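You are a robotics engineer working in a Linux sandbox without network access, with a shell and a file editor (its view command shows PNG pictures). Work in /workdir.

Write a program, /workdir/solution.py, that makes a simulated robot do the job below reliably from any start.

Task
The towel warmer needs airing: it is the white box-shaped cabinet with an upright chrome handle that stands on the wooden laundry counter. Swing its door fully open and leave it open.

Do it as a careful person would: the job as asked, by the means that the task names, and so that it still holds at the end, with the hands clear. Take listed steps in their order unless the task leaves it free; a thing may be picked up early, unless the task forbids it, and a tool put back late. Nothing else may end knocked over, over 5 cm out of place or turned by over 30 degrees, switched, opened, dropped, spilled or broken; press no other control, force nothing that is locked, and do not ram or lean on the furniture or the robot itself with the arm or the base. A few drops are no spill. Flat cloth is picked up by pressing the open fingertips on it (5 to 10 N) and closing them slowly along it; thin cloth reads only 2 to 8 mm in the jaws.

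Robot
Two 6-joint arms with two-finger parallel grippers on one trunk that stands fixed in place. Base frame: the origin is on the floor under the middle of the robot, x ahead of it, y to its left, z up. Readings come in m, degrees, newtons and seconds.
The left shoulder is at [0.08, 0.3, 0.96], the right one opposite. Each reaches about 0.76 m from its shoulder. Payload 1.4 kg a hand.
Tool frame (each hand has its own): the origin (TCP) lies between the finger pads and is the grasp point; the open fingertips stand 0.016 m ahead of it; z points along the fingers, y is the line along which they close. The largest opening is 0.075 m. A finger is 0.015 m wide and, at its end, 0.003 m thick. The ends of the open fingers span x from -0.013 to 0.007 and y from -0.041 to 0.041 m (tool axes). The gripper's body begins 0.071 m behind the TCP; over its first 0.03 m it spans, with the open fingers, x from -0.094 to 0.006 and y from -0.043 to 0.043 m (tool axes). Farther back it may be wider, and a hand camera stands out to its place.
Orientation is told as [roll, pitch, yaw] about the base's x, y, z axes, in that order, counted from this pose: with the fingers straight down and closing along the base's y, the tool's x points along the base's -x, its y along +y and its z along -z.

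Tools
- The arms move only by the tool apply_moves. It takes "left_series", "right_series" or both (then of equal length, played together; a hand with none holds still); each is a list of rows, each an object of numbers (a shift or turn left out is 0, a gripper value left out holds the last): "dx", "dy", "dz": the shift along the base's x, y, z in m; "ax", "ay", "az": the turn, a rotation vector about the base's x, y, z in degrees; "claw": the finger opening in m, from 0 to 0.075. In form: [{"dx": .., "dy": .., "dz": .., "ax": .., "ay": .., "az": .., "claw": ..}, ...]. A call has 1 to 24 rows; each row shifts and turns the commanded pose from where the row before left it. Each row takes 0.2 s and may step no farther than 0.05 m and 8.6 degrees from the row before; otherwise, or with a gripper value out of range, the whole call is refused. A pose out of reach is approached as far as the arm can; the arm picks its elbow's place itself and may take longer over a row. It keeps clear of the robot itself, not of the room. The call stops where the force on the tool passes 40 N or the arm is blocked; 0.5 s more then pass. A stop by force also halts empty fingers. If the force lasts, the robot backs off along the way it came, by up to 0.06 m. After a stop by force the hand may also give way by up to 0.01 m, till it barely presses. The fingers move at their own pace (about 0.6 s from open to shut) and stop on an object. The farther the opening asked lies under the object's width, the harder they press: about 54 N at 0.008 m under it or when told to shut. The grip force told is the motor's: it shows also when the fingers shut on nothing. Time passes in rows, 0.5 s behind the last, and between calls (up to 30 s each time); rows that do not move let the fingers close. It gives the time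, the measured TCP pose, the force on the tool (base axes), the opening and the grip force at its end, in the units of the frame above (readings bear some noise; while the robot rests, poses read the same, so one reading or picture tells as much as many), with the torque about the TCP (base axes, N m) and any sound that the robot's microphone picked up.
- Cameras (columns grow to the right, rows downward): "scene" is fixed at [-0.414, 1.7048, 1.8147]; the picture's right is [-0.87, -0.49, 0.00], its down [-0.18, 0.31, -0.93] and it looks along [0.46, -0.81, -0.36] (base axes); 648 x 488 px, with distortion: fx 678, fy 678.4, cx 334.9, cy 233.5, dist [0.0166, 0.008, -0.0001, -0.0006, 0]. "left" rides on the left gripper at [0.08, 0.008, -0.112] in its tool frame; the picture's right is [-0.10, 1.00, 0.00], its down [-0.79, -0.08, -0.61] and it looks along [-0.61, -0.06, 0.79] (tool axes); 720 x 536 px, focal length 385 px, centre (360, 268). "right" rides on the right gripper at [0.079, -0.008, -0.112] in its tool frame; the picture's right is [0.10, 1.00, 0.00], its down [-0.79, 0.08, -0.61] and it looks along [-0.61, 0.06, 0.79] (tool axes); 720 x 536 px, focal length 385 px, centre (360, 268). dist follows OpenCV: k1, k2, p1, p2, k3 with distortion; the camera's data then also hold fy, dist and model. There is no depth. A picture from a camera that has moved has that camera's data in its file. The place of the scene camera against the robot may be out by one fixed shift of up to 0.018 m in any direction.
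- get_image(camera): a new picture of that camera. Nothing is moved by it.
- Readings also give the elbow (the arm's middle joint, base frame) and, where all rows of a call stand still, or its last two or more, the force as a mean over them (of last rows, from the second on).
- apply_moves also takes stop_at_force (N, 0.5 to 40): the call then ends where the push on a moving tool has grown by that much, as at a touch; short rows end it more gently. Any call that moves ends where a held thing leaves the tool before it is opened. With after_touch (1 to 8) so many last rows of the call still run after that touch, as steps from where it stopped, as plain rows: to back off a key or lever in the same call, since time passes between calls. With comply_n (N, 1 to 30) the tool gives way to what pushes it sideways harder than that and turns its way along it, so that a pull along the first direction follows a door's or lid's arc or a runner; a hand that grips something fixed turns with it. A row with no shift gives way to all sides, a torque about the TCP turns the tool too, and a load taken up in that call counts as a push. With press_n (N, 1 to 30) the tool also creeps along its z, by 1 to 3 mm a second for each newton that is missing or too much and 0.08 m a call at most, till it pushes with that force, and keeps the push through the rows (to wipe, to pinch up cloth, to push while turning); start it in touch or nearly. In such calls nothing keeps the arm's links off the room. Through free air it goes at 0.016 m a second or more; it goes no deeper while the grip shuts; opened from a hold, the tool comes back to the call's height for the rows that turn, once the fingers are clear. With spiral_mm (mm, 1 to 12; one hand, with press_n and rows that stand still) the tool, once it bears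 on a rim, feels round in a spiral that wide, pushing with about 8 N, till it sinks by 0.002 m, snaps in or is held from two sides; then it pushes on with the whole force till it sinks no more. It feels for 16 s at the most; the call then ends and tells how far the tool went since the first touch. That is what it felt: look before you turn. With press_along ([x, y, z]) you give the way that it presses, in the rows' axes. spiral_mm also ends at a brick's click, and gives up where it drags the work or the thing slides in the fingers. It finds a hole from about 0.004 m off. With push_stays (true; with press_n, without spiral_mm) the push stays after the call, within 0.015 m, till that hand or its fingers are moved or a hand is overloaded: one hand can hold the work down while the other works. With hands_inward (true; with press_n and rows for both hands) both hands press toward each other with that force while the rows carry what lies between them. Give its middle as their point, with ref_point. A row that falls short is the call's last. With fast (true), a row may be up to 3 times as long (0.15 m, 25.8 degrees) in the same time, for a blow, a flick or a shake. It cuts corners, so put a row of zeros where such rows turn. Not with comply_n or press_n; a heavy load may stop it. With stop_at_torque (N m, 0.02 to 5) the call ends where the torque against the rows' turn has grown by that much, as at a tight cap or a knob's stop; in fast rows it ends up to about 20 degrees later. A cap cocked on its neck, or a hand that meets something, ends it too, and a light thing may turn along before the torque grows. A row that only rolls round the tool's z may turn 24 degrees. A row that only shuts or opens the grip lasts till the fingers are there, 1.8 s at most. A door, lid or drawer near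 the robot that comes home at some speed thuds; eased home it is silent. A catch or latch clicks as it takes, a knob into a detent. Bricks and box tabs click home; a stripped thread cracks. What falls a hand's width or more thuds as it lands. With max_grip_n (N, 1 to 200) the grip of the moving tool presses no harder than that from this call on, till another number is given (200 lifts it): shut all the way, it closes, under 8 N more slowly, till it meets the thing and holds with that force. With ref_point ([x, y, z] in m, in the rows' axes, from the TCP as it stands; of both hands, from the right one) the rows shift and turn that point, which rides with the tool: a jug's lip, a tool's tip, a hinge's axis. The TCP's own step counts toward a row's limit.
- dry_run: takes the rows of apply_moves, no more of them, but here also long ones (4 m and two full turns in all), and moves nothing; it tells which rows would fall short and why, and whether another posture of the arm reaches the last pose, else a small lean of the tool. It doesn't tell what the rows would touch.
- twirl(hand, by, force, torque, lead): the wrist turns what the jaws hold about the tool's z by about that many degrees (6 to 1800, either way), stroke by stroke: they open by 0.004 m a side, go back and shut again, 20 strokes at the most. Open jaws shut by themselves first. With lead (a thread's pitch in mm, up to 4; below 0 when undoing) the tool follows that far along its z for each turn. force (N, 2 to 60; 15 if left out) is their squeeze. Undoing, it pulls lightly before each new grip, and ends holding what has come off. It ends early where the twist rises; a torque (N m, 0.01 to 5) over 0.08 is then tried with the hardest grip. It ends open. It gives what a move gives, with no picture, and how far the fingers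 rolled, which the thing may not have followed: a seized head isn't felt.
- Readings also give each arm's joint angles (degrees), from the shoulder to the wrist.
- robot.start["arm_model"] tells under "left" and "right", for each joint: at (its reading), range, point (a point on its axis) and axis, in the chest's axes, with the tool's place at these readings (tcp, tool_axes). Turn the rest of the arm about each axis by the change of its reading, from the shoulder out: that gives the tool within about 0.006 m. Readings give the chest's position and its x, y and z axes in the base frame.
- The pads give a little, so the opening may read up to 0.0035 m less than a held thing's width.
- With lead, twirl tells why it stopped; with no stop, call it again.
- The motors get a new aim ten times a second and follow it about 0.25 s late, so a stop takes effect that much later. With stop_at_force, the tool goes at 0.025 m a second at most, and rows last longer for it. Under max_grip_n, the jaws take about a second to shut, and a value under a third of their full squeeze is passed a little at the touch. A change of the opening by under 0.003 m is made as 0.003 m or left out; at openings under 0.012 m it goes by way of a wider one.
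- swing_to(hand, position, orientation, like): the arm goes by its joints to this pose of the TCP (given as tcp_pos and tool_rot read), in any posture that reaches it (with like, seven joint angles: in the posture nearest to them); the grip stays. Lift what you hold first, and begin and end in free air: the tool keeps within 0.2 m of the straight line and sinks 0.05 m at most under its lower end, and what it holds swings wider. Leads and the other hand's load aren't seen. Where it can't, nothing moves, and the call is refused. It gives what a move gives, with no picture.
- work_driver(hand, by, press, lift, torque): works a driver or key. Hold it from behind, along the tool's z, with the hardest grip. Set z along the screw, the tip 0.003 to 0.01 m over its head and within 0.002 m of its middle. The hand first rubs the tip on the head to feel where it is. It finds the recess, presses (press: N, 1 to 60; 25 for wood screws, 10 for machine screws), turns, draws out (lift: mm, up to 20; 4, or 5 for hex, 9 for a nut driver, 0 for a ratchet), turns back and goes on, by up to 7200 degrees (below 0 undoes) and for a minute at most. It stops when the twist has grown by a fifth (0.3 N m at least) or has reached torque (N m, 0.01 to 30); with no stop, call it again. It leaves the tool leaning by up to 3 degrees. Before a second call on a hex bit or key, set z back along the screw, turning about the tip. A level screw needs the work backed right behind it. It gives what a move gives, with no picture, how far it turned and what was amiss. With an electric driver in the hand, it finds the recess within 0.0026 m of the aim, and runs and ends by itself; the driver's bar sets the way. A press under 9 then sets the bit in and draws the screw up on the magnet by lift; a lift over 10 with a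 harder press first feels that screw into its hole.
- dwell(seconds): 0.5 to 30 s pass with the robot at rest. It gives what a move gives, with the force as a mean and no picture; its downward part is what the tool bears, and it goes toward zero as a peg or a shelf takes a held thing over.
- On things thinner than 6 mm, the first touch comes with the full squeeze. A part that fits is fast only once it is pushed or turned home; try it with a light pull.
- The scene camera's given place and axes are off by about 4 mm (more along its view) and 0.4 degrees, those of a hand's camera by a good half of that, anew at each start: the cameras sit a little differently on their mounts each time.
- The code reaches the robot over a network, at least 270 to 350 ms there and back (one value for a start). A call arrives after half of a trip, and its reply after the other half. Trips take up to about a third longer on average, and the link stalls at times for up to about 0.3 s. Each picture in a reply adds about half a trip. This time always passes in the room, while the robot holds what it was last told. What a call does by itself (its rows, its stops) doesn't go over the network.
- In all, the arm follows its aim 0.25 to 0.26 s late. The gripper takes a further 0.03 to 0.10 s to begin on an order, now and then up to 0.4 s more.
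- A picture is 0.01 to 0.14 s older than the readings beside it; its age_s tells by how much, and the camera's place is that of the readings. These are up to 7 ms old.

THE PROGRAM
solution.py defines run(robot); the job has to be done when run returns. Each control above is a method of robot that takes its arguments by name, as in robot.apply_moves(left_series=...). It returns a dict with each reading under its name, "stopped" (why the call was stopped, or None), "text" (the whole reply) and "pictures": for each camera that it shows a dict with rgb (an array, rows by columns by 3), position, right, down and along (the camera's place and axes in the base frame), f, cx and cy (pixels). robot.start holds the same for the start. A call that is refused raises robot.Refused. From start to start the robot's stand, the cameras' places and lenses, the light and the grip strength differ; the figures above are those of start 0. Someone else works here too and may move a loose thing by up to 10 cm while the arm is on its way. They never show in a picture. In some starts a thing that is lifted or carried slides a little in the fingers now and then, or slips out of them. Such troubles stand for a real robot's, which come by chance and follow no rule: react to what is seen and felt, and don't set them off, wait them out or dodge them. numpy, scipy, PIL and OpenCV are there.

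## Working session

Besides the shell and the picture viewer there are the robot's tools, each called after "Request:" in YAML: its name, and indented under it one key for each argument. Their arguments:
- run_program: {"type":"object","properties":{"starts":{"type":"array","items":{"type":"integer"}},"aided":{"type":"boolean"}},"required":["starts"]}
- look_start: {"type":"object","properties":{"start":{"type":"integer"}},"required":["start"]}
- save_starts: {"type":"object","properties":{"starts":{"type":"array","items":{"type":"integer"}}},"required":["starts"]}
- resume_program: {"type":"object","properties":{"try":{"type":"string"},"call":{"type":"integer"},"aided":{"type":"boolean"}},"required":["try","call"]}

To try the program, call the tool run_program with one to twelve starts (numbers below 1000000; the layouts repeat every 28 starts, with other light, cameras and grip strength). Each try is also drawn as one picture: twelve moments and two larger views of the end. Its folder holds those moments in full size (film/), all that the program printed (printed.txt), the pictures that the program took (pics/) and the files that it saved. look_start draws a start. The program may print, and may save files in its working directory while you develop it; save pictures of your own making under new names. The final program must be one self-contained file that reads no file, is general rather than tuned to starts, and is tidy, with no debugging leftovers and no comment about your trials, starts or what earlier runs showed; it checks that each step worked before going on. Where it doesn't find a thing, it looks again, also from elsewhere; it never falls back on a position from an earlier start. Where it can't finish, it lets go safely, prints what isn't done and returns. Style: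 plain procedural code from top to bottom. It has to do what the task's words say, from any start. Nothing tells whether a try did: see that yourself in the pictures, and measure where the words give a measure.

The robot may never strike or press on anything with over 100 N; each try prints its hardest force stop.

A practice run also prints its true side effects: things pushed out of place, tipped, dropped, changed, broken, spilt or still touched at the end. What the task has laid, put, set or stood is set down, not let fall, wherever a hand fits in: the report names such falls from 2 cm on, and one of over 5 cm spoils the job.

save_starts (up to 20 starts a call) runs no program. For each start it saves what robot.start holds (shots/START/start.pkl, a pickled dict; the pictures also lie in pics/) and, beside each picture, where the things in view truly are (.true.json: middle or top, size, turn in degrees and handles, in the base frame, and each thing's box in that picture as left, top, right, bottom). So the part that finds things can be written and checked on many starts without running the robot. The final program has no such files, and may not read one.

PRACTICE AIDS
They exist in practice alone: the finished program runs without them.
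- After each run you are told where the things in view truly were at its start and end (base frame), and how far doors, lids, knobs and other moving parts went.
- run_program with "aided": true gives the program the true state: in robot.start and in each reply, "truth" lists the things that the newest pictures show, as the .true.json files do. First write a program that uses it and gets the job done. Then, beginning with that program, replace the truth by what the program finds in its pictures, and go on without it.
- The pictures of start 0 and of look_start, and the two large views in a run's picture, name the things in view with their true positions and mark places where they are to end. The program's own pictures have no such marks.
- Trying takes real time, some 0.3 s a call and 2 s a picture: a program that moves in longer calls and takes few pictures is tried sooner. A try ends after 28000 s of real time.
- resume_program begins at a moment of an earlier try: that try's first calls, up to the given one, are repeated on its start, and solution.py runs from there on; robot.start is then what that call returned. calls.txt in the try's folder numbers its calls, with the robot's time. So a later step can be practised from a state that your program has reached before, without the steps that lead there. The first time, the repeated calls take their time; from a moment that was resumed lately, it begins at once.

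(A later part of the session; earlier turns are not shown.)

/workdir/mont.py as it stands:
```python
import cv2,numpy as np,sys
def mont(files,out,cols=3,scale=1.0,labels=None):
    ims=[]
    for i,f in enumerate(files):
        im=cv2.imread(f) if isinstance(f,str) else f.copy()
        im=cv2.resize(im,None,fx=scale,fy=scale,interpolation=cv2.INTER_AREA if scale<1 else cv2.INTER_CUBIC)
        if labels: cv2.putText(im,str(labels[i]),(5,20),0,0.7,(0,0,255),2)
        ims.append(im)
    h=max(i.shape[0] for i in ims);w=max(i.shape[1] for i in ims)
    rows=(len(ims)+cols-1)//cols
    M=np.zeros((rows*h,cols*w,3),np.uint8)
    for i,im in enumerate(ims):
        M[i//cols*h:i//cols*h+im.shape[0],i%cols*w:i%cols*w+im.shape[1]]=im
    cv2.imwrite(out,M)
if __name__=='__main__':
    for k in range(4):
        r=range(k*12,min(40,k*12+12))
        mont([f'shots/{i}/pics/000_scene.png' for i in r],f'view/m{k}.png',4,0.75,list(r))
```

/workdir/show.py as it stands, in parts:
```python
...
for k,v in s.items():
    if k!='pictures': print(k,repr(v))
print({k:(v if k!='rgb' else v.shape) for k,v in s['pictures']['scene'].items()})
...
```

View /workdir/view/z.png

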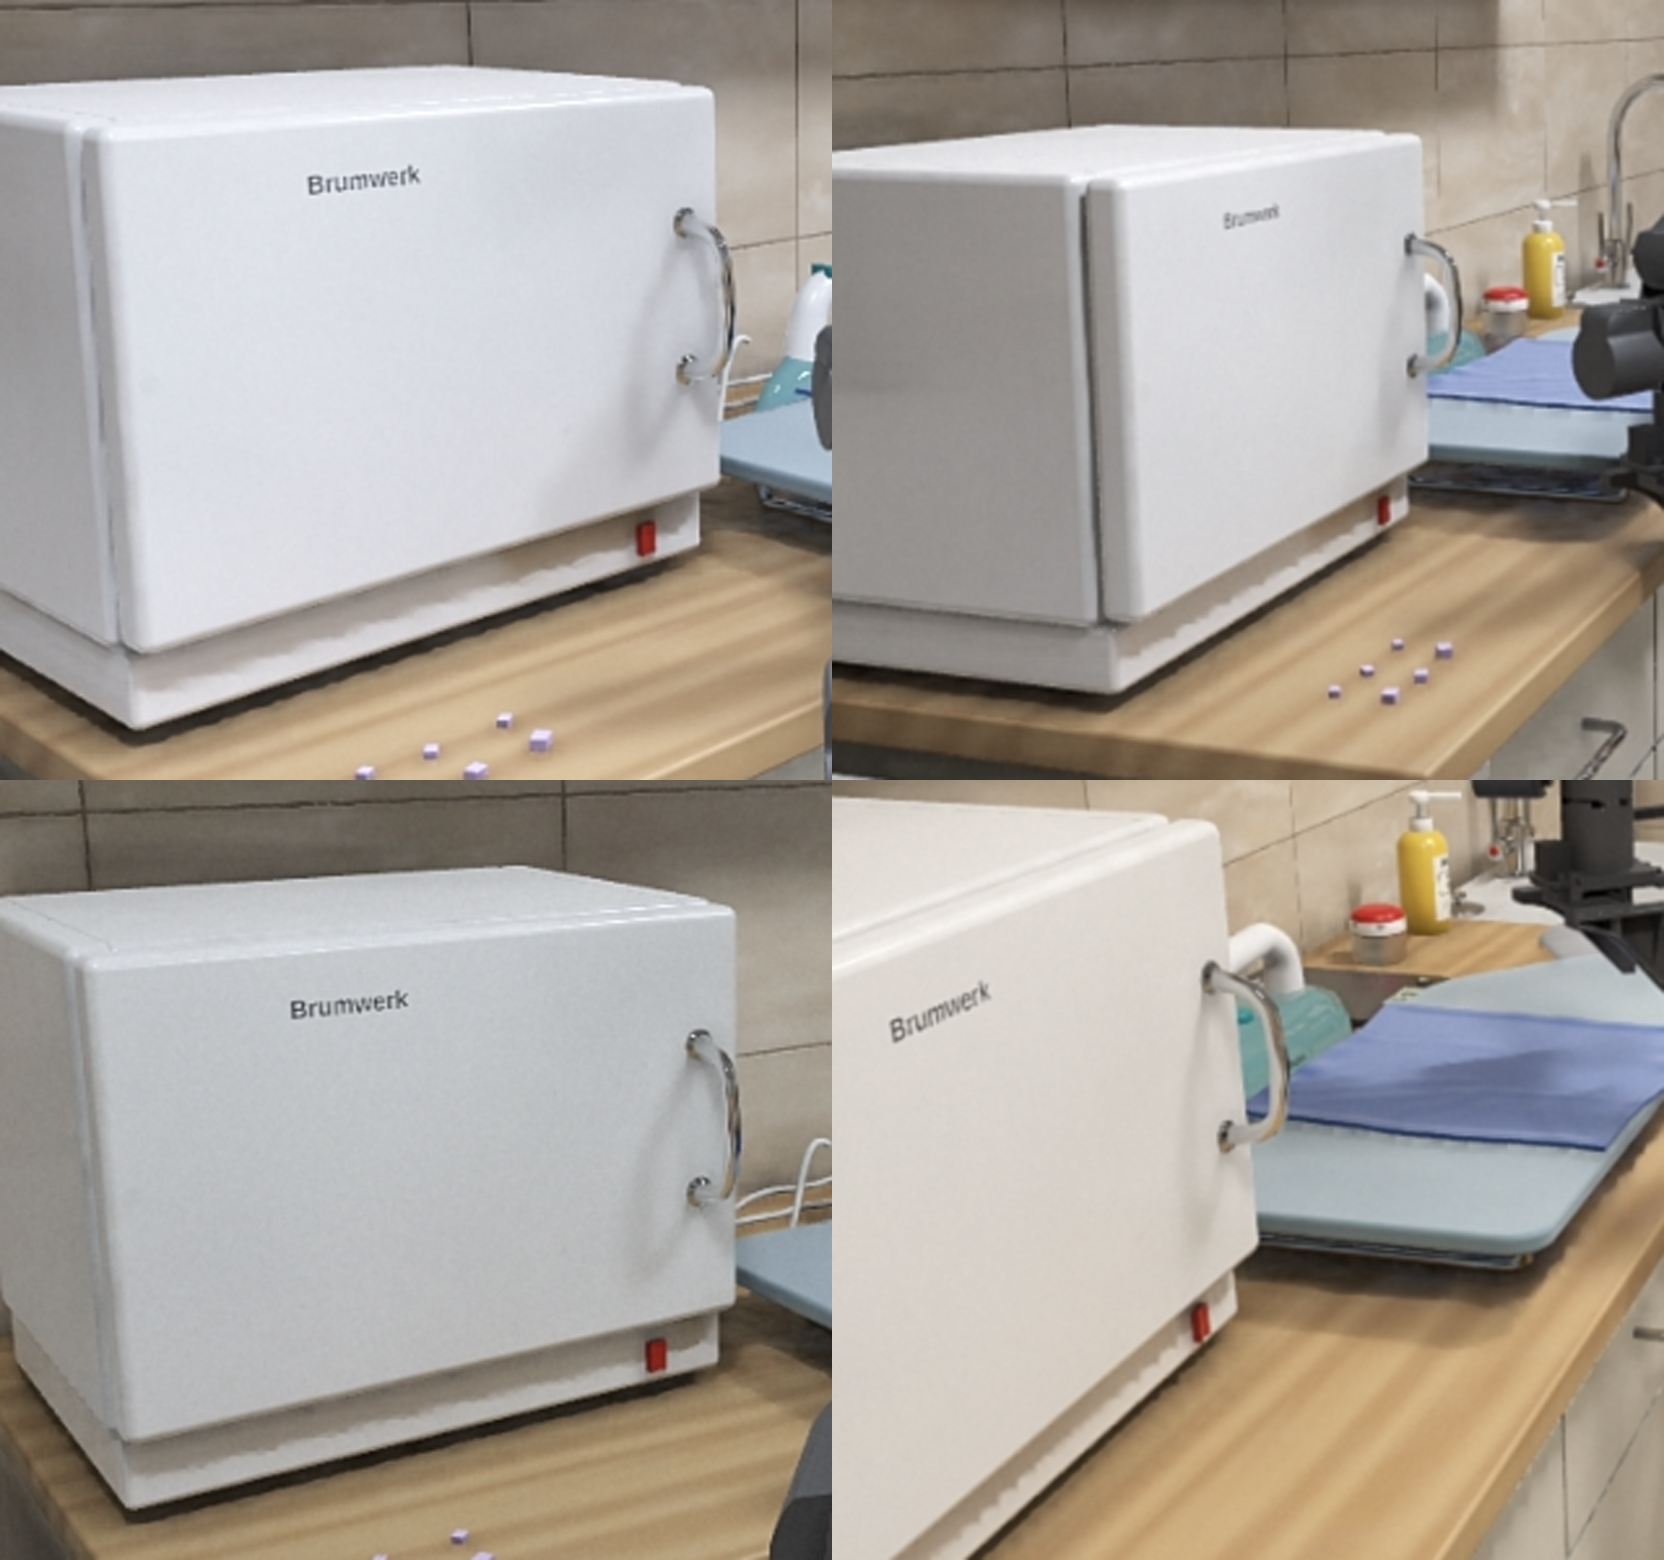

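```bash
cd /workdir; cat > lib.py <<'E'
import json,pickle,numpy as np,cv2
from scipy.optimize import least_squares
from scipy.spatial.transform import Rotation as Rot
np.set_printoptions(precision=4,suppress=True,linewidth=200)
def load(i):
    s=pickle.load(open(f'/workdir/shots/{i}/start.pkl','rb'))
    t=json.load(open(f'/workdir/shots/{i}/pics/000_scene.true.json'))
    d=[x for x in t['things'] if x['name']=='towel warmer door'][0]
    return s,d
def project(c,P):
    P=np.atleast_2d(P)-c['position']
    z=P@c['along'];x=P@c['right']/z;y=P@c['down']/z
    if c.get('dist') is not None:
        k1,k2,p1,p2,k3=c['dist'];r=x*x+y*y;g=1+r*(k1+r*(k2+r*k3))
        x,y=x*g+2*p1*x*y+p2*(r+2*x*x),y*g+p1*(r+2*y*y)+2*p2*x*y
    return np.stack([c['f']*x+c['cx'],c.get('fy',c['f'])*y+c['cy']],-1)
def W(piv,yaw,L):
    L=np.atleast_2d(L);a=np.radians(yaw)
    u=np.array([np.cos(a),np.sin(a),0]);n=np.array([np.sin(a),-np.cos(a),0])
    return np.array([piv[0],piv[1],0])+L[:,:1]*u+L[:,1:2]*n+L[:,2:]*np.array([0,0,1])
E
cat > tri.py <<'E'
from lib import *
obs={1:((0,120),(0,0),dict(TR=(712,90),BR=(718,484),BL=(146,650),TL=(104,134),R1=(684,222),R2=(685,369),SW=(647,537),L1=(307,186),L2=(420,175),PL=(133,727),PR=(699,543),BK=(465,66))),
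9:((0,140),(832,0),dict(TR=(1420,137),BR=(1428,459),BL=(1140,620),TL=(1117,183),R1=(1411,243),R2=(1414,366),SW=(1384,510),L1=(1224,221),L2=(1279,210),PL=(1114,692),PR=(1408,528),BK=(1107,126))),
21:((60,100),(0,780),dict(TR=(735,908),BR=(734,1305),BL=(133,1440),TL=(95,968),R1=(697,1044),R2=(698,1191),SW=(656,1355),L1=(290,1010),L2=(408,999),PL=(130,1508),PR=(717,1362),BK=(525,867))),
14:((0,100),(832,780),dict(TR=(1217,826),BR=(1257,1247),R1=(1212,976),R2=(1227,1136),SW=(1201,1322),L1=(891,1031),L2=(990,991),PR=(1236,1310)))}
names=list(obs[1][2]);S={i:load(i) for i in obs}
def res(x):
    P=x[:36].reshape(-1,3);r=[]
    for k,(i,(o,m,d)) in enumerate(obs.items()):
        s,t=S[i];sh=x[36+3*k:39+3*k]
        for n,p in d.items():
            px=(np.array(p)-m+.5)/2.6-.5+o
            r+=list(project(s['pictures']['scene'],W(t['pivot'],225,P[names.index(n)])+sh)[0]-px)
        r+=list(sh/0.012)
    r+=list((P[names.index('SW')]-[0.358,-0.013,0.914])/0.002)
    return r
x=least_squares(res,np.r_[np.tile([.2,0,1.],12),np.zeros(12)])
for n,p in zip(names,x.x[:36].reshape(-1,3)):print(n,p)
print(x.x[36:].reshape(-1,3),np.std(x.fun))
E
python3 tri.py
cat > kin.py <<'E'
from lib import *
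s,_=load(0);AM=s['arm_model'];CH=np.array([0,0,0.96])
def fk(side,q,full=False):
    m=AM[side];R=np.eye(3);t=np.zeros(3);pts=[]
    for a,p,d in zip(m['axis'],m['point'],np.radians(np.array(q)-m['at'])):
        p=np.array(p);pts.append(R@p+t+CH)
        r=Rot.from_rotvec(np.array(a)*d).as_matrix();t=t+R@(p-r@p);R=R@r
    P=R@m['tcp']+t+CH;A=R@np.array(m['tool_axes']).T
    return (P,A,np.array(pts)) if full else (P,A)
def frame(yaw,down,roll=0):
    # fingers point at heading yaw, 'down' degrees below level
    return (Rot.from_euler('z',yaw,degrees=True)*Rot.from_euler('y',down-90,degrees=True)).as_matrix()@np.diag([-1.,1,-1])@Rot.from_euler('z',roll,degrees=True).as_matrix()
def ik(side,P,A,q0=None):
    m=AM[side];rg=np.array(m['range']);idx=[0,1,3,4,5,6]
    q=np.array(q0 if q0 is not None else [0,30,0,90,-20,90,0],float)
    def f(x):
        q[idx]=x;p,a=fk(side,q)
        return np.r_[(p-P)*5,Rot.from_matrix(a@A.T).as_rotvec()]
    r=least_squares(f,np.clip(q[idx],rg[idx,0]+.1,rg[idx,1]-.1),bounds=(rg[idx,0],rg[idx,1]));f(r.x)
    return q.round(1),round(float(np.linalg.norm(r.fun[:3])/5),4),round(float(np.degrees(np.linalg.norm(r.fun[3:]))),1)
if __name__=='__main__':
    for piv in [(0.955,-0.095),(0.849,-0.06),(0.92,0.011)]:
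        print(piv)
        for th,yaw in [(0,-45),(0,-30),(0,-20),(20,-40),(30,-40),(40,-40),(50,-40)]:
            P=W(piv,225-th,[0.383,0.04,1.08])[0]
            print('R',th,yaw,P,ik('right',P,frame(yaw,0)),ik('right',P,frame(yaw,20)))
        for th in [40,60,70,80,90]:
            P=W(piv,225-th,[0.33,-0.04,1.06])[0]
            yaw=np.degrees(np.arctan2(P[1]+.3,P[0]-.06))
            print('Rp',th,yaw,P,ik('right',P,frame(yaw,0)))
        for th in [60,70,80,90,100,110,114]:
            P=W(piv,225-th,[0.35,-0.04,1.06])[0]
            yaw=np.degrees(np.arctan2(P[1]-.3,P[0]-.06))
            print('Lp',th,yaw,P,ik('left',P,frame(yaw,0)),ik('left',P,frame(20,0)))
E
python3 kin.py
```

```text
TR [ 0.4134 -0.0009  1.2166]
BR [ 0.4131 -0.001   0.9437]
BL [0.0029 0.0009 0.9455]
TL [ 0.0051 -0.004   1.215 ]
R1 [0.381  0.0043 1.1324]
R2 [0.3809 0.0037 1.0319]
SW [ 0.3579 -0.0137  0.9149]
L1 [0.1096 0.0024 1.1818]
L2 [0.1811 0.002  1.1807]
PL [ 0.0025 -0.0194  0.8964]
PR [ 0.4148 -0.023   0.8922]
BK [ 0.419  -0.2989  1.22  ]
[[-0.     -0.0127  0.0182]
 [ 0.0083  0.0051  0.006 ]
 [ 0.0052 -0.0031  0.0063]
 [ 0.0072 -0.0064  0.0031]] 0.774735118049805
(0.955, -0.095)
R 0 -45 [ 0.6559 -0.3375  1.08  ] (array([  9.5,  33.4,   0. ,  83.3, -26.7, 144.5,   0. ]), 0.0, 0.0) (array([  7.2,  40.1,   0. ,  51.4,  29.3, 137.9,  23.8]), 0.0, 0.0)
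R 0 -30 [ 0.6559 -0.3375  1.08  ] (array([  5.8,  26.7,   0. ,  93.7, -30.3, 125.8,  -0. ]), 0.0, 0.0) (array([  4. ,  30.9,   0. ,  67.9,  14.8, 121.7,  13. ]), 0.0, 0.0)
R 0 -20 [ 0.6559 -0.3375  1.08  ] (array([  2.5,  23.7,   0. ,  98. , -31.7, 112.5,  -0. ]), 0.0, 0.0) (array([  1.3,  27.6,   0. ,  73.6,  10.1, 110. ,   7.6]), 0.0, 0.0)
R 20 -40 [ 0.591  -0.2206  1.08  ] (array([ 24.8,  24.6,   0. ,  96.7, -31.3, 154.8,   0. ]), 0.0, 0.0) (array([ 21.9,  28.8,   0. ,  67.7,  31.3, 146. ,  32.7]), 0.0, 0.0)
R 30 -40 [ 0.5747 -0.1555  1.08  ] (array([ 33. ,  28.3,   0. ,  91.2, -29.5, 163. ,   0. ]), 0.0, 0.0) (array([ 30.1,  35.5,   0. ,  55.1,  46.3, 152. ,  43.3]), 0.0, 0.0)
R 40 -40 [ 0.57   -0.0885  1.08  ] (array([ 39.8,  36.3,   0. ,  78.6, -24.9, 169.8,   0. ]), 0.0, 0.0) (array([ 36.9,  57.6,   0. ,  13.8,  74. , 156.2,  53.4]), 0.0023, 1.1)
R 50 -40 [ 0.5769 -0.0218  1.08  ] (array([ 44.7,  49.8,   0. ,  55.4, -15.1, 174.7,   0. ]), 0.0, 0.0) (array([ 42. ,  60.4,   0. ,  13.8,  64.1, 158.6,  49. ]), 0.0152, 7.6)
Rp 40 13.462708849721809 [ 0.6297 -0.1636  1.06  ] (array([ 13.5,  21.1,   0. , 106.6, -37.7,  90. ,  -0. ]), 0.0, 0.0)
Rp 60 23.984959795374913 [ 0.6259 -0.0482  1.06  ] (array([ 24. ,  27.8,   0. ,  96.7, -34.5,  90. ,  -0. ]), 0.0, 0.0)
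Rp 70 28.0265827251827 [0.639  0.0082 1.06  ] (array([ 28. ,  35.6,   0. ,  84.5, -30. ,  90. ,  -0. ]), 0.0, 0.0)
Rp 80 30.996796817200817 [0.6617 0.0615 1.06  ] (array([ 31. ,  46.7,   0. ,  65.4, -22.2,  90. ,  -0. ]), 0.0, 0.0)
Rp 90 32.92009766812198 [0.6934 0.1101 1.06  ] (array([32.9, 69.7,  0. , 22. , -1.8, 90. , -0. ]), 0.0, 0.0)
Lp 60 -32.113963203452656 [ 0.6066 -0.0431  1.06  ] (array([ 32.1,  33.2,   0. ,  88.2, -31.5,  90. ,  -0. ]), 0.0, 0.0) (array([ 45.7,  53.7,   0. ,  52.8, -16.5, 155.7,   0. ]), 0.0, 0.0)
Lp 70 -26.800914290925633 [0.6209 0.0167 1.06  ] (array([ 26.8,  29.7,   0. ,  93.8, -33.5,  90. ,  -0. ]), 0.0, 0.0) (array([ 40.1,  44.8,   0. ,  68.8, -23.6, 150.1,   0. ]), 0.0, 0.0)
Lp 80 -21.197496960191685 [0.6454 0.073  1.06  ] (array([ 21.2,  29.6,   0. ,  94. , -33.6,  90. ,  -0. ]), 0.0, 0.0) (array([ 33.5,  41.3,   0. ,  74.9, -26.2, 143.5,   0. ]), 0.0, 0.0)
Lp 90 -15.849070334700764 [0.6792 0.1242 1.06  ] (array([ 15.8,  32.9,   0. ,  88.8, -31.7,  90. ,  -0. ]), 0.0, 0.0) (array([ 26.7,  42.2,   0. ,  73.4, -25.5, 136.7,   0. ]), 0.0, 0.0)
Lp 100 -11.221906425938851 [0.7215 0.1688 1.06  ] (array([ 11.2,  39.8,   0. ,  77.5, -27.3,  90. ,  -0. ]), 0.0, 0.0) (array([ 20.4,  47.7,   0. ,  63.8, -21.4, 130.4,   0. ]), 0.0, 0.0)
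Lp 110 -7.588267898969222 [0.7708 0.2053 1.06  ] (array([  7.6,  51.1,   0. ,  57.6, -18.7,  90. ,  -0. ]), 0.0, 0.0) (array([ 15.3,  60.1,   0. ,  40.7, -10.9, 125.3,   0. ]), 0.0, 0.0)
Lp 114 -6.4346976884596865 [0.7922 0.2174 1.06  ] (array([  6.4,  58.2,   0. ,  44.4, -12.6,  90. ,  -0. ]), 0.0, 0.0) (array([ 13.6,  74. ,   0. ,  13.7,   1.9, 123.3,  -0.1]), 0.0018, 0.4)
(0.849, -0.06)
R 0 -45 [ 0.5499 -0.3025  1.08  ] (array([ 17.2,  13.4,   0. , 112. , -35.3, 152.2,   0. ]), 0.0, 0.0) (array([ 14. ,  15.2,   0. ,  87.1,  22.9, 143.7,  29.7]), 0.0, 0.0)
R 0 -30 [ 0.5499 -0.3025  1.08  ] (array([ 13.1,   6.3,   0. , 120.4, -36.7, 133.1,  -0. ]), 0.0, 0.0) (array([ 10.5,   7.7,   0. ,  98.7,   9.2, 127.6,  16.3]), 0.0, 0.0)
R 0 -20 [ 0.5499 -0.3025  1.08  ] (array([  9.2,   2.7,   0. , 124.4, -37. , 119.2,  -0. ]), 0.0, 0.0) (array([  7.3,   4.4,   0. , 103.3,   4.7, 115.5,  10. ]), 0.0, 0.0)
R 20 -40 [ 0.485  -0.1856  1.08  ] (array([ 36.6,   9.5,   0. , 116.7, -36.2, 166.6,   0. ]), 0.0, 0.0) (array([ 32.9,  13. ,   0. ,  86.5,  41.6, 153.9,  48.1]), 0.0, 0.0)
R 30 -40 [ 0.4687 -0.1205  1.08  ] (array([ 45.5,  15.8,   0. , 108.9, -34.6, 175.5,   0.1]), 0.0, 0.0) (array([ 42. ,  24.6,   0. ,  68.4,  66. , 158.5,  67.6]), 0.0, 0.0)
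R 40 -40 [ 0.464  -0.0535  1.08  ] (array([ 51.5,  42.3,   0. ,  50.4,  88. , 178. ,  90.7]), 0.0022, 2.5) (array([ 48.5,  41.4,   0. ,  41.2,  88. , 160. ,  80.7]), 0.0029, 1.8)
R 50 -40 [0.4709 0.0132 1.08  ] (array([ 55.2,  45.6,   0. ,  78. , -88. , 178. , -54.5]), 0.0091, 6.5) (array([ 52.6,  52.7,   0. ,  23.3,  88. , 161.1,  76.3]), 0.0133, 7.8)
Rp 40 20.28341910505665 [ 0.5237 -0.1286  1.06  ] (array([ 20.3,   2.6,   0. , 129.5, -42.1,  90. ,  -0. ]), 0.0, 0.0)
Rp 60 31.946299402522452 [ 0.5199 -0.0132  1.06  ] (array([ 31.9,  12.4,   0. , 118.2, -40.6,  90. ,  -0. ]), 0.0, 0.0)
Rp 70 35.96408131331678 [0.533  0.0432 1.06  ] (array([ 36. ,  20.8,   0. , 107. , -37.8,  90. ,  -0. ]), 0.0, 0.0)
Rp 80 38.65450314926676 [0.5557 0.0965 1.06  ] (array([ 38.6,  31. ,   0. ,  91.7, -32.8,  90. ,  -0. ]), 0.0, 0.0)
Rp 90 40.161845060162484 [0.5874 0.1451 1.06  ] (array([ 40.2,  43.6,   0. ,  70.9, -24.5,  90. ,  -0. ]), 0.0, 0.0)
Lp 60 -34.961384377880066 [ 0.5006 -0.0081  1.06  ] (array([ 35. ,  11.5,   0. , 119.3, -40.8,  90. ,  -0. ]), 0.0, 0.0) (array([ 52.1,  29.8,   0. ,  93.7, -33.4, 162.1,   0. ]), 0.0, 0.0)
Lp 70 -28.631369316177256 [0.5149 0.0517 1.06  ] (array([ 28.6,   7.6,   0. , 124. , -41.5,  90. ,  -0. ]), 0.0, 0.0) (array([ 45.6,  22.6,   0. , 104.5, -37. , 155.6,   0. ]), 0.0, 0.0)
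Lp 80 -21.829517392484295 [0.5394 0.108  1.06  ] (array([ 21.8,   7.2,   0. , 124.4, -41.6,  90. ,  -0. ]), 0.0, 0.0) (array([ 37.6,  18.8,   0. , 109.8, -38.6, 147.6,   0. ]), 0.0, 0.0)
Lp 90 -15.34086360395622 [0.5732 0.1592 1.06  ] (array([ 15.3,  10.4,   0. , 120.6, -41. ,  90. ,  -0. ]), 0.0, 0.0) (array([ 29. ,  18.8,   0. , 109.8, -38.6, 139. ,   0. ]), 0.0, 0.0)
Lp 100 -9.829184554691162 [0.6155 0.2038 1.06  ] (array([  9.8,  16.7,   0. , 112.6, -39.3,  90. ,  -0. ]), 0.0, 0.0) (array([ 21. ,  22.7,   0. , 104.3, -37. , 131. ,   0. ]), 0.0, 0.0)
Lp 110 -5.636851277396909 [0.6648 0.2403 1.06  ] (array([  5.6,  25.5,   0. , 100.2, -35.7,  90. ,  -0. ]), 0.0, 0.0) (array([ 14.6,  30. ,   0. ,  93.4, -33.4, 124.6,   0. ]), 0.0, 0.0)
Lp 114 -4.345054629068435 [0.6862 0.2524 1.06  ] (array([  4.3,  29.6,   0. ,  94. , -33.6,  90. ,  -0. ]), 0.0, 0.0) (array([ 12.5,  33.8,   0. ,  87.4, -31.1, 122.5,   0. ]), 0.0, 0.0)
(0.92, 0.011)
R 0 -45 [ 0.6209 -0.2315  1.08  ] (array([ 22.8,  32.4,   0. ,  84.8, -27.2, 157.8,   0. ]), 0.0, 0.0) (array([ 20.1,  40.4,   0. ,  48.2,  42.1, 148.4,  36.3]), 0.0, 0.0)
R 0 -30 [ 0.6209 -0.2315  1.08  ] (array([ 20. ,  24.4,   0. ,  96.9, -31.4, 140. ,   0. ]), 0.0, 0.0) (array([ 17.6,  27.9,   0. ,  71.3,  19.2, 133.9,  20.5]), 0.0, 0.0)
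R 0 -20 [ 0.6209 -0.2315  1.08  ] (array([ 17.2,  20.3,   0. , 102.8, -33.1, 127.2,  -0. ]), 0.0, 0.0) (array([ 15.2,  23.2,   0. ,  79.2,  11.6, 122.8,  13.6]), 0.0, 0.0)
R 20 -40 [ 0.556  -0.1146  1.08  ] (array([ 38.4,  30.1,   0. ,  88.4, -28.5, 168.4,   0. ]), 0.0, 0.0) (array([ 35.5,  41.7,   0. ,  43.2,  60.6, 155.4,  52.8]), 0.0, 0.0)
R 30 -40 [ 0.5397 -0.0495  1.08  ] (array([ 45.4,  37.3,   0. ,  77. , -24.2, 175.4,   0.1]), 0.0, 0.0) (array([ 42.4,  57.6,   0. ,  13.8,  80.3, 158.7,  61.2]), 0.0063, 3.1)
R 40 -40 [0.535  0.0175 1.08  ] (array([ 50.3,  65.1,   0. ,  13.8,  53.2, 178. ,  42.1]), 0.0023, 2.3) (array([ 47.9,  59.8,   0. ,  13.8,  72. , 161. ,  57.8]), 0.0181, 9.6)
R 50 -40 [0.5419 0.0842 1.08  ] (array([ 53.7,  75.1,   0. ,  13.8, -21.5, 178. , -22.5]), 0.0064, 5.6) (array([ 52. ,  63.6,   0. ,  13.8,  54. , 164.3,  45.7]), 0.0295, 16.6)
Rp 40 24.38410042769979 [ 0.5947 -0.0576  1.06  ] (array([ 24.4,  21.4,   0. , 106.2, -37.6,  90. ,  -0. ]), 0.0, 0.0)
Rp 60 33.97642529357307 [0.5909 0.0578 1.06  ] (array([ 34. ,  32.2,   0. ,  89.9, -32.1,  90. ,  -0. ]), 0.0, 0.0)
Rp 70 37.28562426793238 [0.604  0.1142 1.06  ] (array([ 37.3,  42. ,   0. ,  73.6, -25.7,  90. ,  -0. ]), 0.0, 0.0)
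Rp 80 39.52000292835643 [0.6267 0.1675 1.06  ] (array([ 39.5,  57.3,   0. ,  46.1, -13.4,  90. ,  -0. ]), 0.0, 0.0)
Rp 90 40.77592585390094 [0.6584 0.2161 1.06  ] (array([40.8, 76.2,  0. , 13.8, -3.3, 90. , -0. ]), 0.0273, 3.4)
Lp 60 -24.861839691595662 [0.5716 0.0629 1.06  ] (array([ 24.9,  16.7,   0. , 112.6, -39.3,  90. ,  -0. ]), 0.0, 0.0) (array([ 39.6,  29.5,   0. ,  94.1, -33.6, 149.6,   0. ]), 0.0, 0.0)
Lp 70 -18.634755881889053 [0.5859 0.1227 1.06  ] (array([ 18.6,  15. ,   0. , 114.9, -39.8,  90. ,  -0. ]), 0.0, 0.0) (array([ 32.4,  24.7,   0. , 101.4, -36.1, 142.4,   0. ]), 0.0, 0.0)
Lp 80 -12.401113663567891 [0.6104 0.179  1.06  ] (array([ 12.4,  16.7,   0. , 112.7, -39.3,  90. ,  -0. ]), 0.0, 0.0) (array([ 24.3,  23.6,   0. , 102.9, -36.6, 134.3,   0. ]), 0.0, 0.0)
Lp 90 -6.812752329556866 [0.6442 0.2302 1.06  ] (array([  6.8,  21.6,   0. , 105.9, -37.5,  90. ,  -0. ]), 0.0, 0.0) (array([ 16.5,  26.5,   0. ,  98.8, -35.2, 126.5,   0. ]), 0.0, 0.0)
Lp 100 -2.3070964077481286 [0.6865 0.2748 1.06  ] (array([  2.3,  29.4,   0. ,  94.3, -33.7,  90. ,  -0. ]), 0.0, 0.0) (array([  9.9,  32.9,   0. ,  88.8, -31.7, 119.9,   0. ]), 0.0, 0.0)
Lp 110 0.9581585528136656 [0.7358 0.3113 1.06  ] (array([ -1. ,  40.1,   0. ,  76.9, -27. ,  90. ,  -0. ]), 0.0, 0.0) (array([  5. ,  43. ,   0. ,  71.9, -24.9, 115. ,   0. ]), 0.0, 0.0)
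Lp 114 1.9237222854793412 [0.7572 0.3234 1.06  ] (array([ -1.9,  45.5,   0. ,  67.5, -23.1,  90. ,  -0. ]), 0.0, 0.0) (array([  3.5,  48.5,   0. ,  62.3, -20.8, 113.5,   0. ]), 0.0, 0.0)
```

```bash
cd /workdir; cat > solution.py <<'E'
import numpy as np, pickle
from scipy.spatial.transform import Rotation as Rot
np.set_printoptions(precision=4,suppress=True,linewidth=200)
DOWN=np.diag([-1.,1,-1])
def frame(yaw,down=0):
    return Rot.from_euler('yz',[down-90,yaw],degrees=True).as_matrix()@DOWN
def pose(r,h):
    return np.array(r[h+'_tcp_pos']),Rot.from_euler('xyz',r[h+'_tool_rot'],degrees=True).as_matrix()@DOWN
def W(piv,yaw,L):
    a=np.radians(yaw)
    return np.array([piv[0]+L[0]*np.cos(a)+L[1]*np.sin(a),piv[1]+L[0]*np.sin(a)-L[1]*np.cos(a),L[2]])
def run(robot):
    st={'r':robot.start}
    def door():
        for t in st['r'].get('truth',[]) or []:
            if t['name']=='towel warmer door': return t
    print(robot.start['truth'])
    piv=door()['pivot']
    def rep(tag,h):
        r=st['r'];p,R=pose(r,h);d=door()
        print(tag,r['t'],p,'z',R[:,2],'F',r[h+'_ft_force'],'w',r[h+'_width'],r[h+'_grasp_force'],'q',r[h+'_joint angles'],'stop',r['stopped'],'door',d and d['now'],list(r['pictures']))
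    def go(tag,h,pts,step=0.04,claw=None,**kw):
        p,R=pose(st['r'],h);rows=[]
        for P,A in pts:
            v=Rot.from_matrix(A@R.T).as_rotvec(degrees=True)
            n=int(max(1,np.ceil(np.linalg.norm(P-p)/step),np.ceil(np.linalg.norm(v)/8)))
            rows+=[dict(zip(['dx','dy','dz','ax','ay','az'],map(float,np.r_[(P-p)/n,v/n])))for _ in range(n)]
            p,R=P,A
        if claw is not None: rows[0]['claw']=claw
        for i in range(0,len(rows),24):
            st['r']=robot.apply_moves(**{h+'_series':rows[i:i+24]},**kw)
            if st['r']['stopped']:break
        print('  aim',p);rep(tag,h)
    def claw(h,w):
        st['r']=robot.apply_moves(**{h+'_series':[{'claw':w}]});rep('claw',h)
    def pic(*cams):
        for c in cams:
            r=robot.get_image(camera=c)
            print('pic',c,[(t['now']) for t in r.get('truth',[]) if t['name']=='towel warmer door'])
    H=W(piv,225,[0.383,0.04,1.08]);A=frame(-25)
    p,R=pose(st['r'],'right')
    go('up','right',[(np.array([p[0],p[1],1.03]),frame(0,70)),(H-0.17*A[:,2],frame(-25,20))])
    print(st['r']['text'])
    pic('right','scene')
    go('pre','right',[(H-0.12*A[:,2],A)]);pic('right')
    go('pre','right',[(H-0.05*A[:,2],A)]);pic('right')
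    go('in','right',[(H,A)],0.015,claw=0.06);pic('right','scene')
    claw('right',0)
    for a,b in [(0,10),(10,20),(20,30)]:
        go('pull','right',[(W(piv,225-t,[0.383,0.04,1.08]),A) for t in np.arange(a+2,b+1,2)]);pic('right','scene')
    claw('right',0.04)
    p,R=pose(st['r'],'right')
    go('out','right',[(p-0.08*A[:,2],A)],0.02);pic('right','scene')
    robot.dwell(seconds=3);pic('scene')
    B=frame(40)
    go('round','right',[(W(piv,195,[0.49,-0.08,1.1]),frame(20)),(W(piv,195,[0.45,-0.08,1.1]),B)],claw=0);pic('right','scene')
    go('in','right',[(W(piv,195,[0.36,-0.08,1.1]),B)],0.02);pic('right','scene')
    for a,b in [(30,54),(54,78)]:
        go('push','right',[(W(piv,225-t,[0.36,-0.045,1.1]),B) for t in np.arange(a+3,b+1,3)]);pic('right','scene')
    p,R=pose(st['r'],'right')
    go('back','right',[(p-0.1*B[:,2],B),(np.array([0.42,-0.2,1.1]),frame(15,20))]);pic('right','scene')
    p,R=pose(st['r'],'left')
    C=frame(0)
    go('lup','left',[(np.array([0.33,0.27,1.03]),frame(-10,70)),(W(piv,225-78,[0.36,-0.14,1.08]),frame(-15,20))],claw=0);pic('left','right','scene')
    for a,b in [(69,90),(90,105),(105,111),(111,114)]:
        go('lpush','left',[(W(piv,225-t,[0.36,-0.045,1.08]),C) for t in np.arange(a+3,b+1,3)]);pic('right','scene')
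    p,R=pose(st['r'],'left')
    go('back','left',[(p-0.15*C[:,2],frame(0,20))],claw=0.075);pic('left','right','scene')
    robot.dwell(seconds=5);pic('scene')
E
```

```text
(no output)
```

Request:
run_program:
  starts: [1]
  aided: true

```text
start 1: the program ran to its end; ended at 69 s after 63 calls; force stops 1, the hardest at 43 N; side effects: none; picture: runs/003_start1/film.png
truly, at the start (base frame, m): towel warmer door middle [0.747, -0.253, 1.079], turned to 0.0 degrees (shut 0.0, open 110.0); towel warmer switch middle [0.642, -0.359, 0.914], turned to -7.0 degrees (shut -7.0, open 7.0); bath salt crystal middle [0.683, -0.111, 0.884], turned 82.0 degrees; bath salt crystal middle [0.706, -0.139, 0.883], turned 84.0 degrees; bath salt crystal middle [0.712, -0.075, 0.883], turned 68.0 degrees; pegs drawer middle [0.717, -0.272, 0.744], slid to 0.0 (shut 0.0, open 0.37); bath salt crystal middle [0.74, -0.102, 0.883], turned 96.0 degrees; bath salt crystal middle [0.741, -0.051, 0.884], turned 55.0 degrees; blue flannel middle [0.326, -0.621, 0.948], its own corners [[0.323, -0.843, 0.948], [0.538, -0.631, 0.95], [0.33, -0.41, 0.949], [0.115, -0.622, 0.949]], 100% lying open; bath salt crystal middle [0.769, -0.077, 0.883], turned 74.0 degrees; table ironing board middle [0.296, -0.652, 0.912], turned -135.0 degrees; capsules drawer middle [0.363, -0.625, 0.744], slid to 0.0 (shut 0.0, open 0.37)
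truly, at the end (base frame, m): towel warmer door middle [0.783, 0.088, 1.079], turned to 110.0 degrees (shut 0.0, open 110.0); towel warmer switch middle [0.642, -0.359, 0.914], turned to -7.0 degrees (shut -7.0, open 7.0); bath salt crystal middle [0.683, -0.111, 0.884], turned 82.0 degrees; bath salt crystal middle [0.706, -0.139, 0.883], turned 84.0 degrees; bath salt crystal middle [0.712, -0.075, 0.883], turned 68.0 degrees; bath salt crystal middle [0.741, -0.051, 0.884], turned 55.0 degrees; bath salt crystal middle [0.74, -0.102, 0.883], turned 96.0 degrees; bath salt crystal middle [0.769, -0.077, 0.883], turned 74.0 degrees
truly, parts that move: towel warmer door turns from 0 (shut) to 110 (open) degrees: 0 at the start, 0 to 110 on the way, 110 at the end; towel warmer switch turns from -7 (shut) to 7 (open) degrees: -7 at the start, -7 to -7 on the way, -7 at the end; pegs drawer slides from 0 (shut) to 370 (open) mm: 0 at the start, 0 to 0 on the way, 0 at the end; capsules drawer slides from 0 (shut) to 370 (open) mm: 0 at the start, 0 to 0 on the way, 0 at the end; tumble dryer program dial turns from 0 (shut) to 315 (open) degrees: -0 at the start, -0 to -0 on the way, -0 at the end
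oor 29.9 []
pic right [29.9]
pic scene [29.9]
  aim [ 0.558  -0.2654  1.1   ]
in 33.0 [ 0.5583 -0.2687  1.104 ] z [0.7638 0.6455 0.007 ] F [-6.1, 0.8, -3.5] w 0.0 45.6 q [-11.6, 9.5, 0.0, 111.4, -31.6, 38.2, 0.2] stop None door 29.9 []
pic right [29.9]
pic scene [29.9]
  aim [ 0.5224 -0.0831  1.1   ]
push 36.5 [ 0.5241 -0.0822  1.1016] z [ 0.7627  0.6468 -0.0043] F [-4.5, -2.9, -1.6] w 0.0 44.8 q [18.1, 4.5, 0.0, 116.9, -31.1, 67.8, 0.3] stop None door 54.5 []
pic right [54.5]
pic scene [54.5]
  aim [0.5586 0.0633 1.1   ]
push 39.9 [0.5594 0.0614 1.1002] z [0.7683 0.6401 0.0049] F [-6.7, -6.3, -1.5] w 0.0 45.0 q [34.4, 24.8, 0.0, 92.0, -27.1, 84.5, 0.2] stop None door 79.0 []
pic right [79.0]
pic scene [79.0]
  aim [ 0.42 -0.2   1.1 ]
back 43.4 [ 0.4215 -0.1944  1.0914] z [ 0.9028  0.2451 -0.3533] F [1.9, 2.7, 0.6] w 0.0 45.6 q [17.0, -23.3, 0.0, 123.6, 10.4, 91.7, 0.0] stop None door 79.0 []
pic right [79.0]
pic scene [79.0]
  aim [ 0.5068 -0.0163  1.08  ]
lup 47.9 [ 0.502  -0.0129  1.0774] z [ 0.9044 -0.2437 -0.3501] F [-5.2, 5.2, -2.6] w 0.0 44.4 q [42.0, 15.9, 0.0, 89.8, 7.1, 115.1, 10.5] stop None door 79.0 []
pic left [79.0]
pic right [79.0]
pic scene [79.0]
  aim [0.5986 0.1277 1.08  ]
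lpush 52.1 [0.6019 0.1253 1.0824] z [1.     0.0069 0.0048] F [-4.8, 0.7, -2.6] w 0.0 43.6 q [25.2, 18.4, 0.0, 105.1, -33.8, 115.6, -1.0] stop None door 90.3 []
pic right [90.3]
pic scene [90.3]
  aim [0.666  0.1943 1.08  ]
lpush 54.9 [0.6653 0.1938 1.085 ] z [ 0.9999 -0.0052  0.0152] F [-7.8, 1.6, -1.8] w 0.0 44.2 q [13.5, 25.8, 0.0, 94.5, -31.2, 103.2, 0.0] stop None door 105.8 []
pic right [105.8]
pic scene [105.8]
  aim [0.6975 0.2156 1.08  ]
lpush 57.0 [0.6919 0.2091 1.0818] z [ 0.9998 -0.0069 -0.0171] F [-19.0, 1.5, -0.6] w 0.0 44.7 q [10.9, 30.8, 0.0, 86.0, -25.8, 100.4, 0.0] stop None door 110.0 []
pic right [110.0]
pic scene [110.0]
  aim [0.714 0.225 1.08 ]
lpush 59.0 [0.6895 0.2109 1.0731] z [ 0.996  -0.0028 -0.0892] F [1.9, -1.0, 2.1] w 0.0 0.0 q [10.8, 30.7, 0.0, 84.0, -19.5, 100.7, 0.0] stop stopped in row 1 (left hand): the force on the tool passed its limit at 43 N (the readings are from after the stop); the commanded pose is now the measured one door 110.0 []
pic right [110.0]
pic scene [110.0]
  aim [0.5395 0.2109 1.0731]
back 61.5 [0.5468 0.2102 1.0815] z [ 0.9553 -0.0041 -0.2957] F [-0.5, 1.6, -0.6] w 0.0745 0.1 q [14.6, 2.4, 0.0, 107.9, -2.6, 103.7, 4.6] stop None door 110.0 []
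pic left [110.0]
pic right [110.0]
pic scene [110.0]
pic scene [110.0]
```

View /workdir/runs/003_start1/film.png

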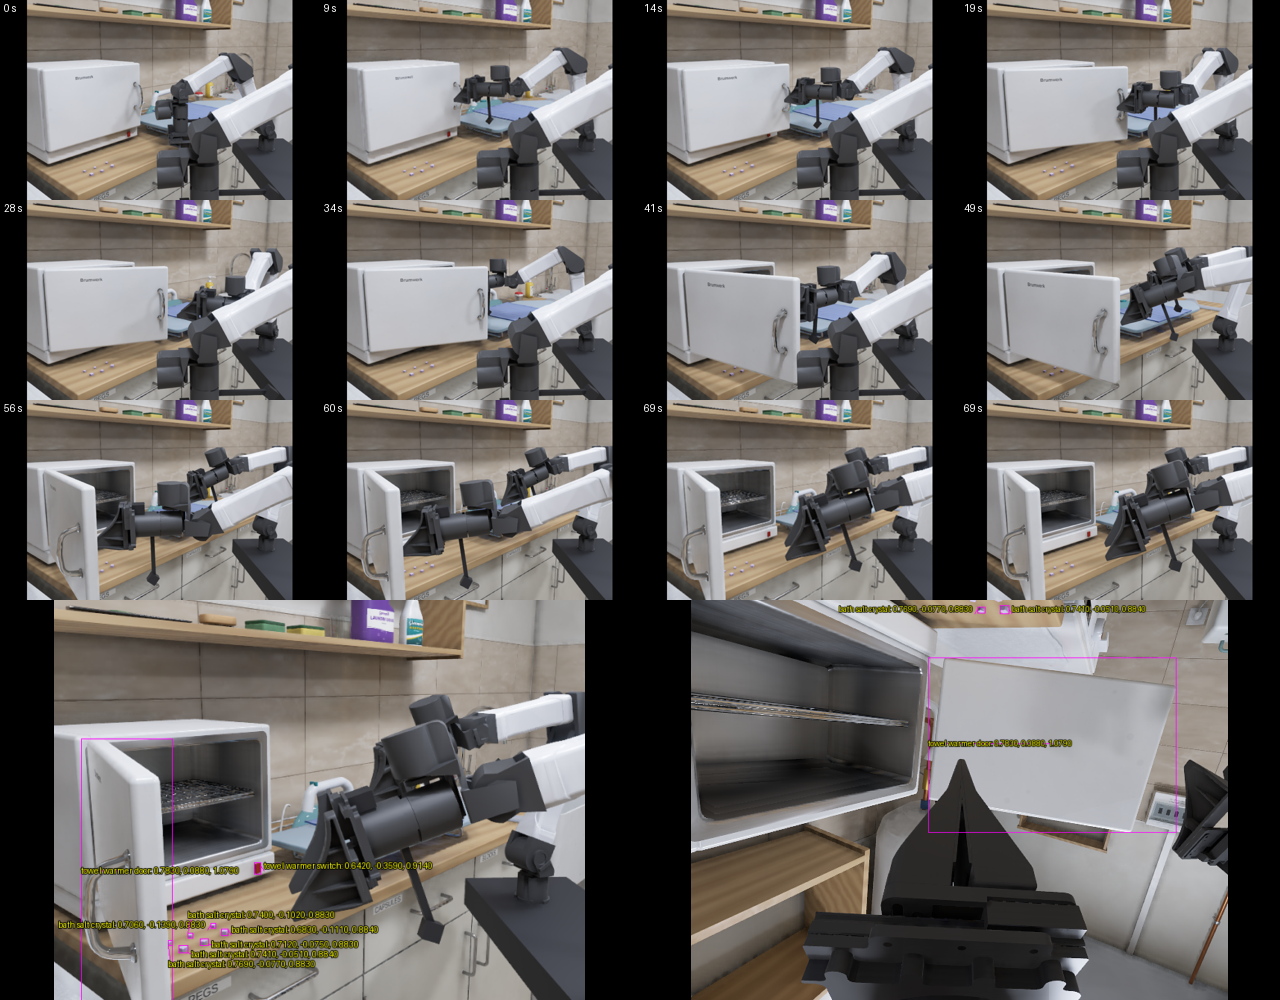

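```bash
cd /workdir/runs/003_start1; tail -n +2 printed.txt | head -70; ls . pics film; head -5 calls.txt
```

```text
  aim [ 0.4318 -0.2657  1.08  ]
up 2.9 [ 0.4321 -0.2643  1.0799] z [ 0.8496 -0.3958 -0.3486] F [0.6, -2.1, 0.3] w 0.075 0.0 q [21.2, -16.5, 0.0, 120.1, 14.6, 132.4, 20.0] stop None door 0.0 []
t: 2.9
left_tcp_pos: [0.398, 0.2994, 0.8856]
left_tool_rot: [0.4, -0.4, -0.6]
left_ft_force: [-0.3, -0.9, 0.6]
left_moment: [-0.01, 0.0, 0.02]
left_width: 0.075
left_grasp_force: 0.0
left_joint angles: [0.3, 26.6, 0.0, 93.3, 59.8, 90.4, -0.3]
left_elbow: [0.198, 0.2991, 1.1961]
right_tcp_pos: [0.4321, -0.2643, 1.0799]
right_tool_rot: [0.3, -69.6, -25.3]
right_ft_force: [0.6, -2.1, 0.3]
right_moment: [0.05, 0.05, 0.04]
right_width: 0.075
right_grasp_force: 0.0
right_joint angles: [21.2, -16.5, 0.0, 120.1, 14.6, 132.4, 20.0]
right_elbow: [0.0088, -0.3199, 1.2129]
right joints allow a turn about the tool's z of: [100.0, -140.0]
chest position: [-0.0, -0.0001, 0.9599]
chest axes: [[1.0, 0.0, 0.0], [0.0, 1.0, 0.0], [0.0, 0.0, 1.0]]
pic right [0.0]
pic scene [0.0]
  aim [ 0.4771 -0.2868  1.08  ]
pre 5.2 [ 0.4755 -0.2857  1.0837] z [ 0.907  -0.421   0.0123] F [-0.6, 0.4, 2.4] w 0.075 0.1 q [17.7, -11.1, 0.0, 136.8, -36.7, 132.6, -0.3] stop None door 0.0 []
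pic right [0.0]
  aim [ 0.5406 -0.3164  1.08  ]
pre 6.9 [ 0.5389 -0.3195  1.0762] z [ 0.9048 -0.4258 -0.0008] F [-4.5, 0.7, 0.2] w 0.075 0.1 q [8.9, 1.8, 0.0, 126.1, -37.9, 124.1, -0.4] stop None door 0.0 []
pic right [0.0]
  aim [ 0.5859 -0.3375  1.08  ]
in 9.0 [ 0.586  -0.3367  1.0832] z [ 0.907  -0.421   0.0014] F [-7.7, 0.7, -2.0] w 0.0601 0.1 q [5.1, 10.5, 0.0, 114.9, -35.5, 120.0, 0.0] stop None door 0.0 []
pic right [0.0]
pic scene [0.0]
claw 11.3 [ 0.5859 -0.3398  1.0832] z [ 0.8949 -0.4462  0.0002] F [-2.9, 0.2, 0.6] w 0.0109 59.0 q [4.9, 10.7, 0.0, 114.6, -35.2, 121.4, 2.7] stop None door -0.0 []
  aim [ 0.5483 -0.2819  1.08  ]
pull 13.1 [ 0.5528 -0.2901  1.0833] z [ 0.8938 -0.4481  0.018 ] F [5.7, -1.6, -0.5] w 0.0109 58.8 q [13.6, 5.8, 0.0, 121.4, -38.5, 130.2, 2.4] stop None door 8.7 []
pic right [8.7]
pic scene [8.7]
  aim [ 0.521  -0.2206  1.08  ]
pull 15.8 [ 0.5212 -0.2189  1.0816] z [ 0.8986 -0.4386  0.0097] F [0.0, -2.7, 0.0] w 0.0113 59.0 q [26.1, 4.4, 0.0, 122.8, -38.1, 142.1, 2.3] stop None door 20.4 []
pic right [20.4]
pic scene [20.4]
  aim [ 0.5047 -0.1555  1.08  ]
pull 18.6 [ 0.5052 -0.1572  1.081 ] z [ 0.9063 -0.4227  0.0032] F [-0.4, -3.2, -0.7] w 0.012 59.2 q [35.8, 7.7, 0.0, 118.9, -37.0, 150.8, 1.9] stop None door 29.8 []
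pic right [29.8]
pic scene [29.8]
claw 20.7 [ 0.5013 -0.1501  1.0693] z [ 0.9298 -0.3657 -0.0412] F [-1.6, -2.0, -1.1] w 0.0399 0.0 q [36.6, 7.7, 0.0, 118.5, -31.8, 148.1, -4.6] stop None door 29.9 []
  aim [ 0.4288 -0.1163  1.0693]
out 22.5 [ 0.4333 -0.114   1.0682] z [ 0.9107 -0.4131 -0.0023] F [2.8, 1.4, -0.1] w 0.0399 0.1 q [49.0, 4.0, 0.0, 125.6, -39.2, 163.4, -1.4] stop None door 29.9 []
pic right [29.9]
pic scene [29.9]
pic scene [29.9]
  aim [ 0.471  -0.2887  1.1   ]
round 30.3 [ 0.4642 -0.2864  1.1007] z [0.7694 0.6387 0.0043] F [-4.8, 1.9, -2.0] w 0.0 45.2 q [-18.7, -9.1, 0.0, 130.7, -32.1, 31.5, 1.9] stop None door 29.9 []
pic right [29.9]
pic scene [29.9]
  aim [ 0.558  -0.2654  1.1   ]
in 33.0 [ 0.5583 -0.2687  1.104 ] z [0.7638 0.6455 0.007 ] F [-6.1, 0.8, -3.5] w 0.0 45.6 q [-11.6, 9.5, 0.0, 111.4, -31.6, 38.2, 0.2] stop None door 29.9 []
pic right [29.9]
pic scene [29.9]
  aim [ 0.5224 -0.0831  1.1   ]
push 36.5 [ 0.5241 -0.0822  1.1016] z [ 0.7627  0.6468 -0.0043] F [-4.5, -2.9, -1.6] w 0.0 44.8 q [18.1, 4.5, 0.0, 116.9, -31.1, 67.8, 0.3] stop None door 54.5 []
pic right [54.5]
pic scene [54.5]
  aim [0.5586 0.0633 1.1   ]
push 39.9 [0.5594 0.0614 1.1002] z [0.7683 0.6401 0.0049] F [-6.7, -6.3, -1.5] w 0.0 45.0 q [34.4, 24.8, 0.0, 92.0, -27.1, 84.5, 0.2] stop None door 79.0 []
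pic right [79.0]
pic scene [79.0]
  aim [ 0.42 -0.2   1.1 ]
.:
calls.txt
film
film.png
pics
printed.txt
solution.py

film:
00_0s.png
01_9s.png
02_14s.png
03_19s.png
04_28s.png
05_34s.png
06_41s.png
07_49s.png
08_56s.png
09_60s.png
10_69s.png
11_69s.png

pics:
000_left.json
000_left.png
000_right.json
000_right.png
000_scene.json
000_scene.png
002_right.json
002_right.png
003_scene.json
003_scene.png
005_right.json
005_right.png
007_right.json
007_right.png
010_right.json
010_right.png
011_scene.json
011_scene.png
014_right.json
014_right.png
015_scene.json
015_scene.png
017_right.json
017_right.png
018_scene.json
018_scene.png
020_right.json
020_right.png
021_scene.json
021_scene.png
024_right.json
024_right.png
025_scene.json
025_scene.png
027_scene.json
027_scene.png
029_right.json
029_right.png
030_scene.json
030_scene.png
032_right.json
032_right.png
033_scene.json
033_scene.png
035_right.json
035_right.png
036_scene.json
036_scene.png
038_right.json
038_right.png
039_scene.json
039_scene.png
041_right.json
041_right.png
042_scene.json
042_scene.png
044_left.json
044_left.png
045_right.json
045_right.png
046_scene.json
046_scene.png
048_right.json
048_right.png
049_scene.json
049_scene.png
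051_right.json
051_right.png
052_scene.json
052_scene.png
054_right.json
054_right.png
055_scene.json
055_scene.png
057_right.json
057_right.png
058_scene.json
058_scene.png
060_left.json
060_left.png
061_right.json
061_right.png
062_scene.json
062_scene.png
065_scene.json
065_scene.png
1 2.9 s apply_moves
2 3.2 s get_image
3 3.7 s get_image
4 5.2 s apply_moves
5 5.6 s get_image
```

```bash
cd /workdir; python3 - <<'E'
from mont import *
d='runs/003_start1/pics/'
n=['002_right','005_right','007_right','010_right','020_right','024_right','029_right','041_right','044_left','048_right','057_right','060_left']
mont([d+x+'.png' for x in n],'view/a.png',3,0.9,n)
E
```

```text
(no output)
```

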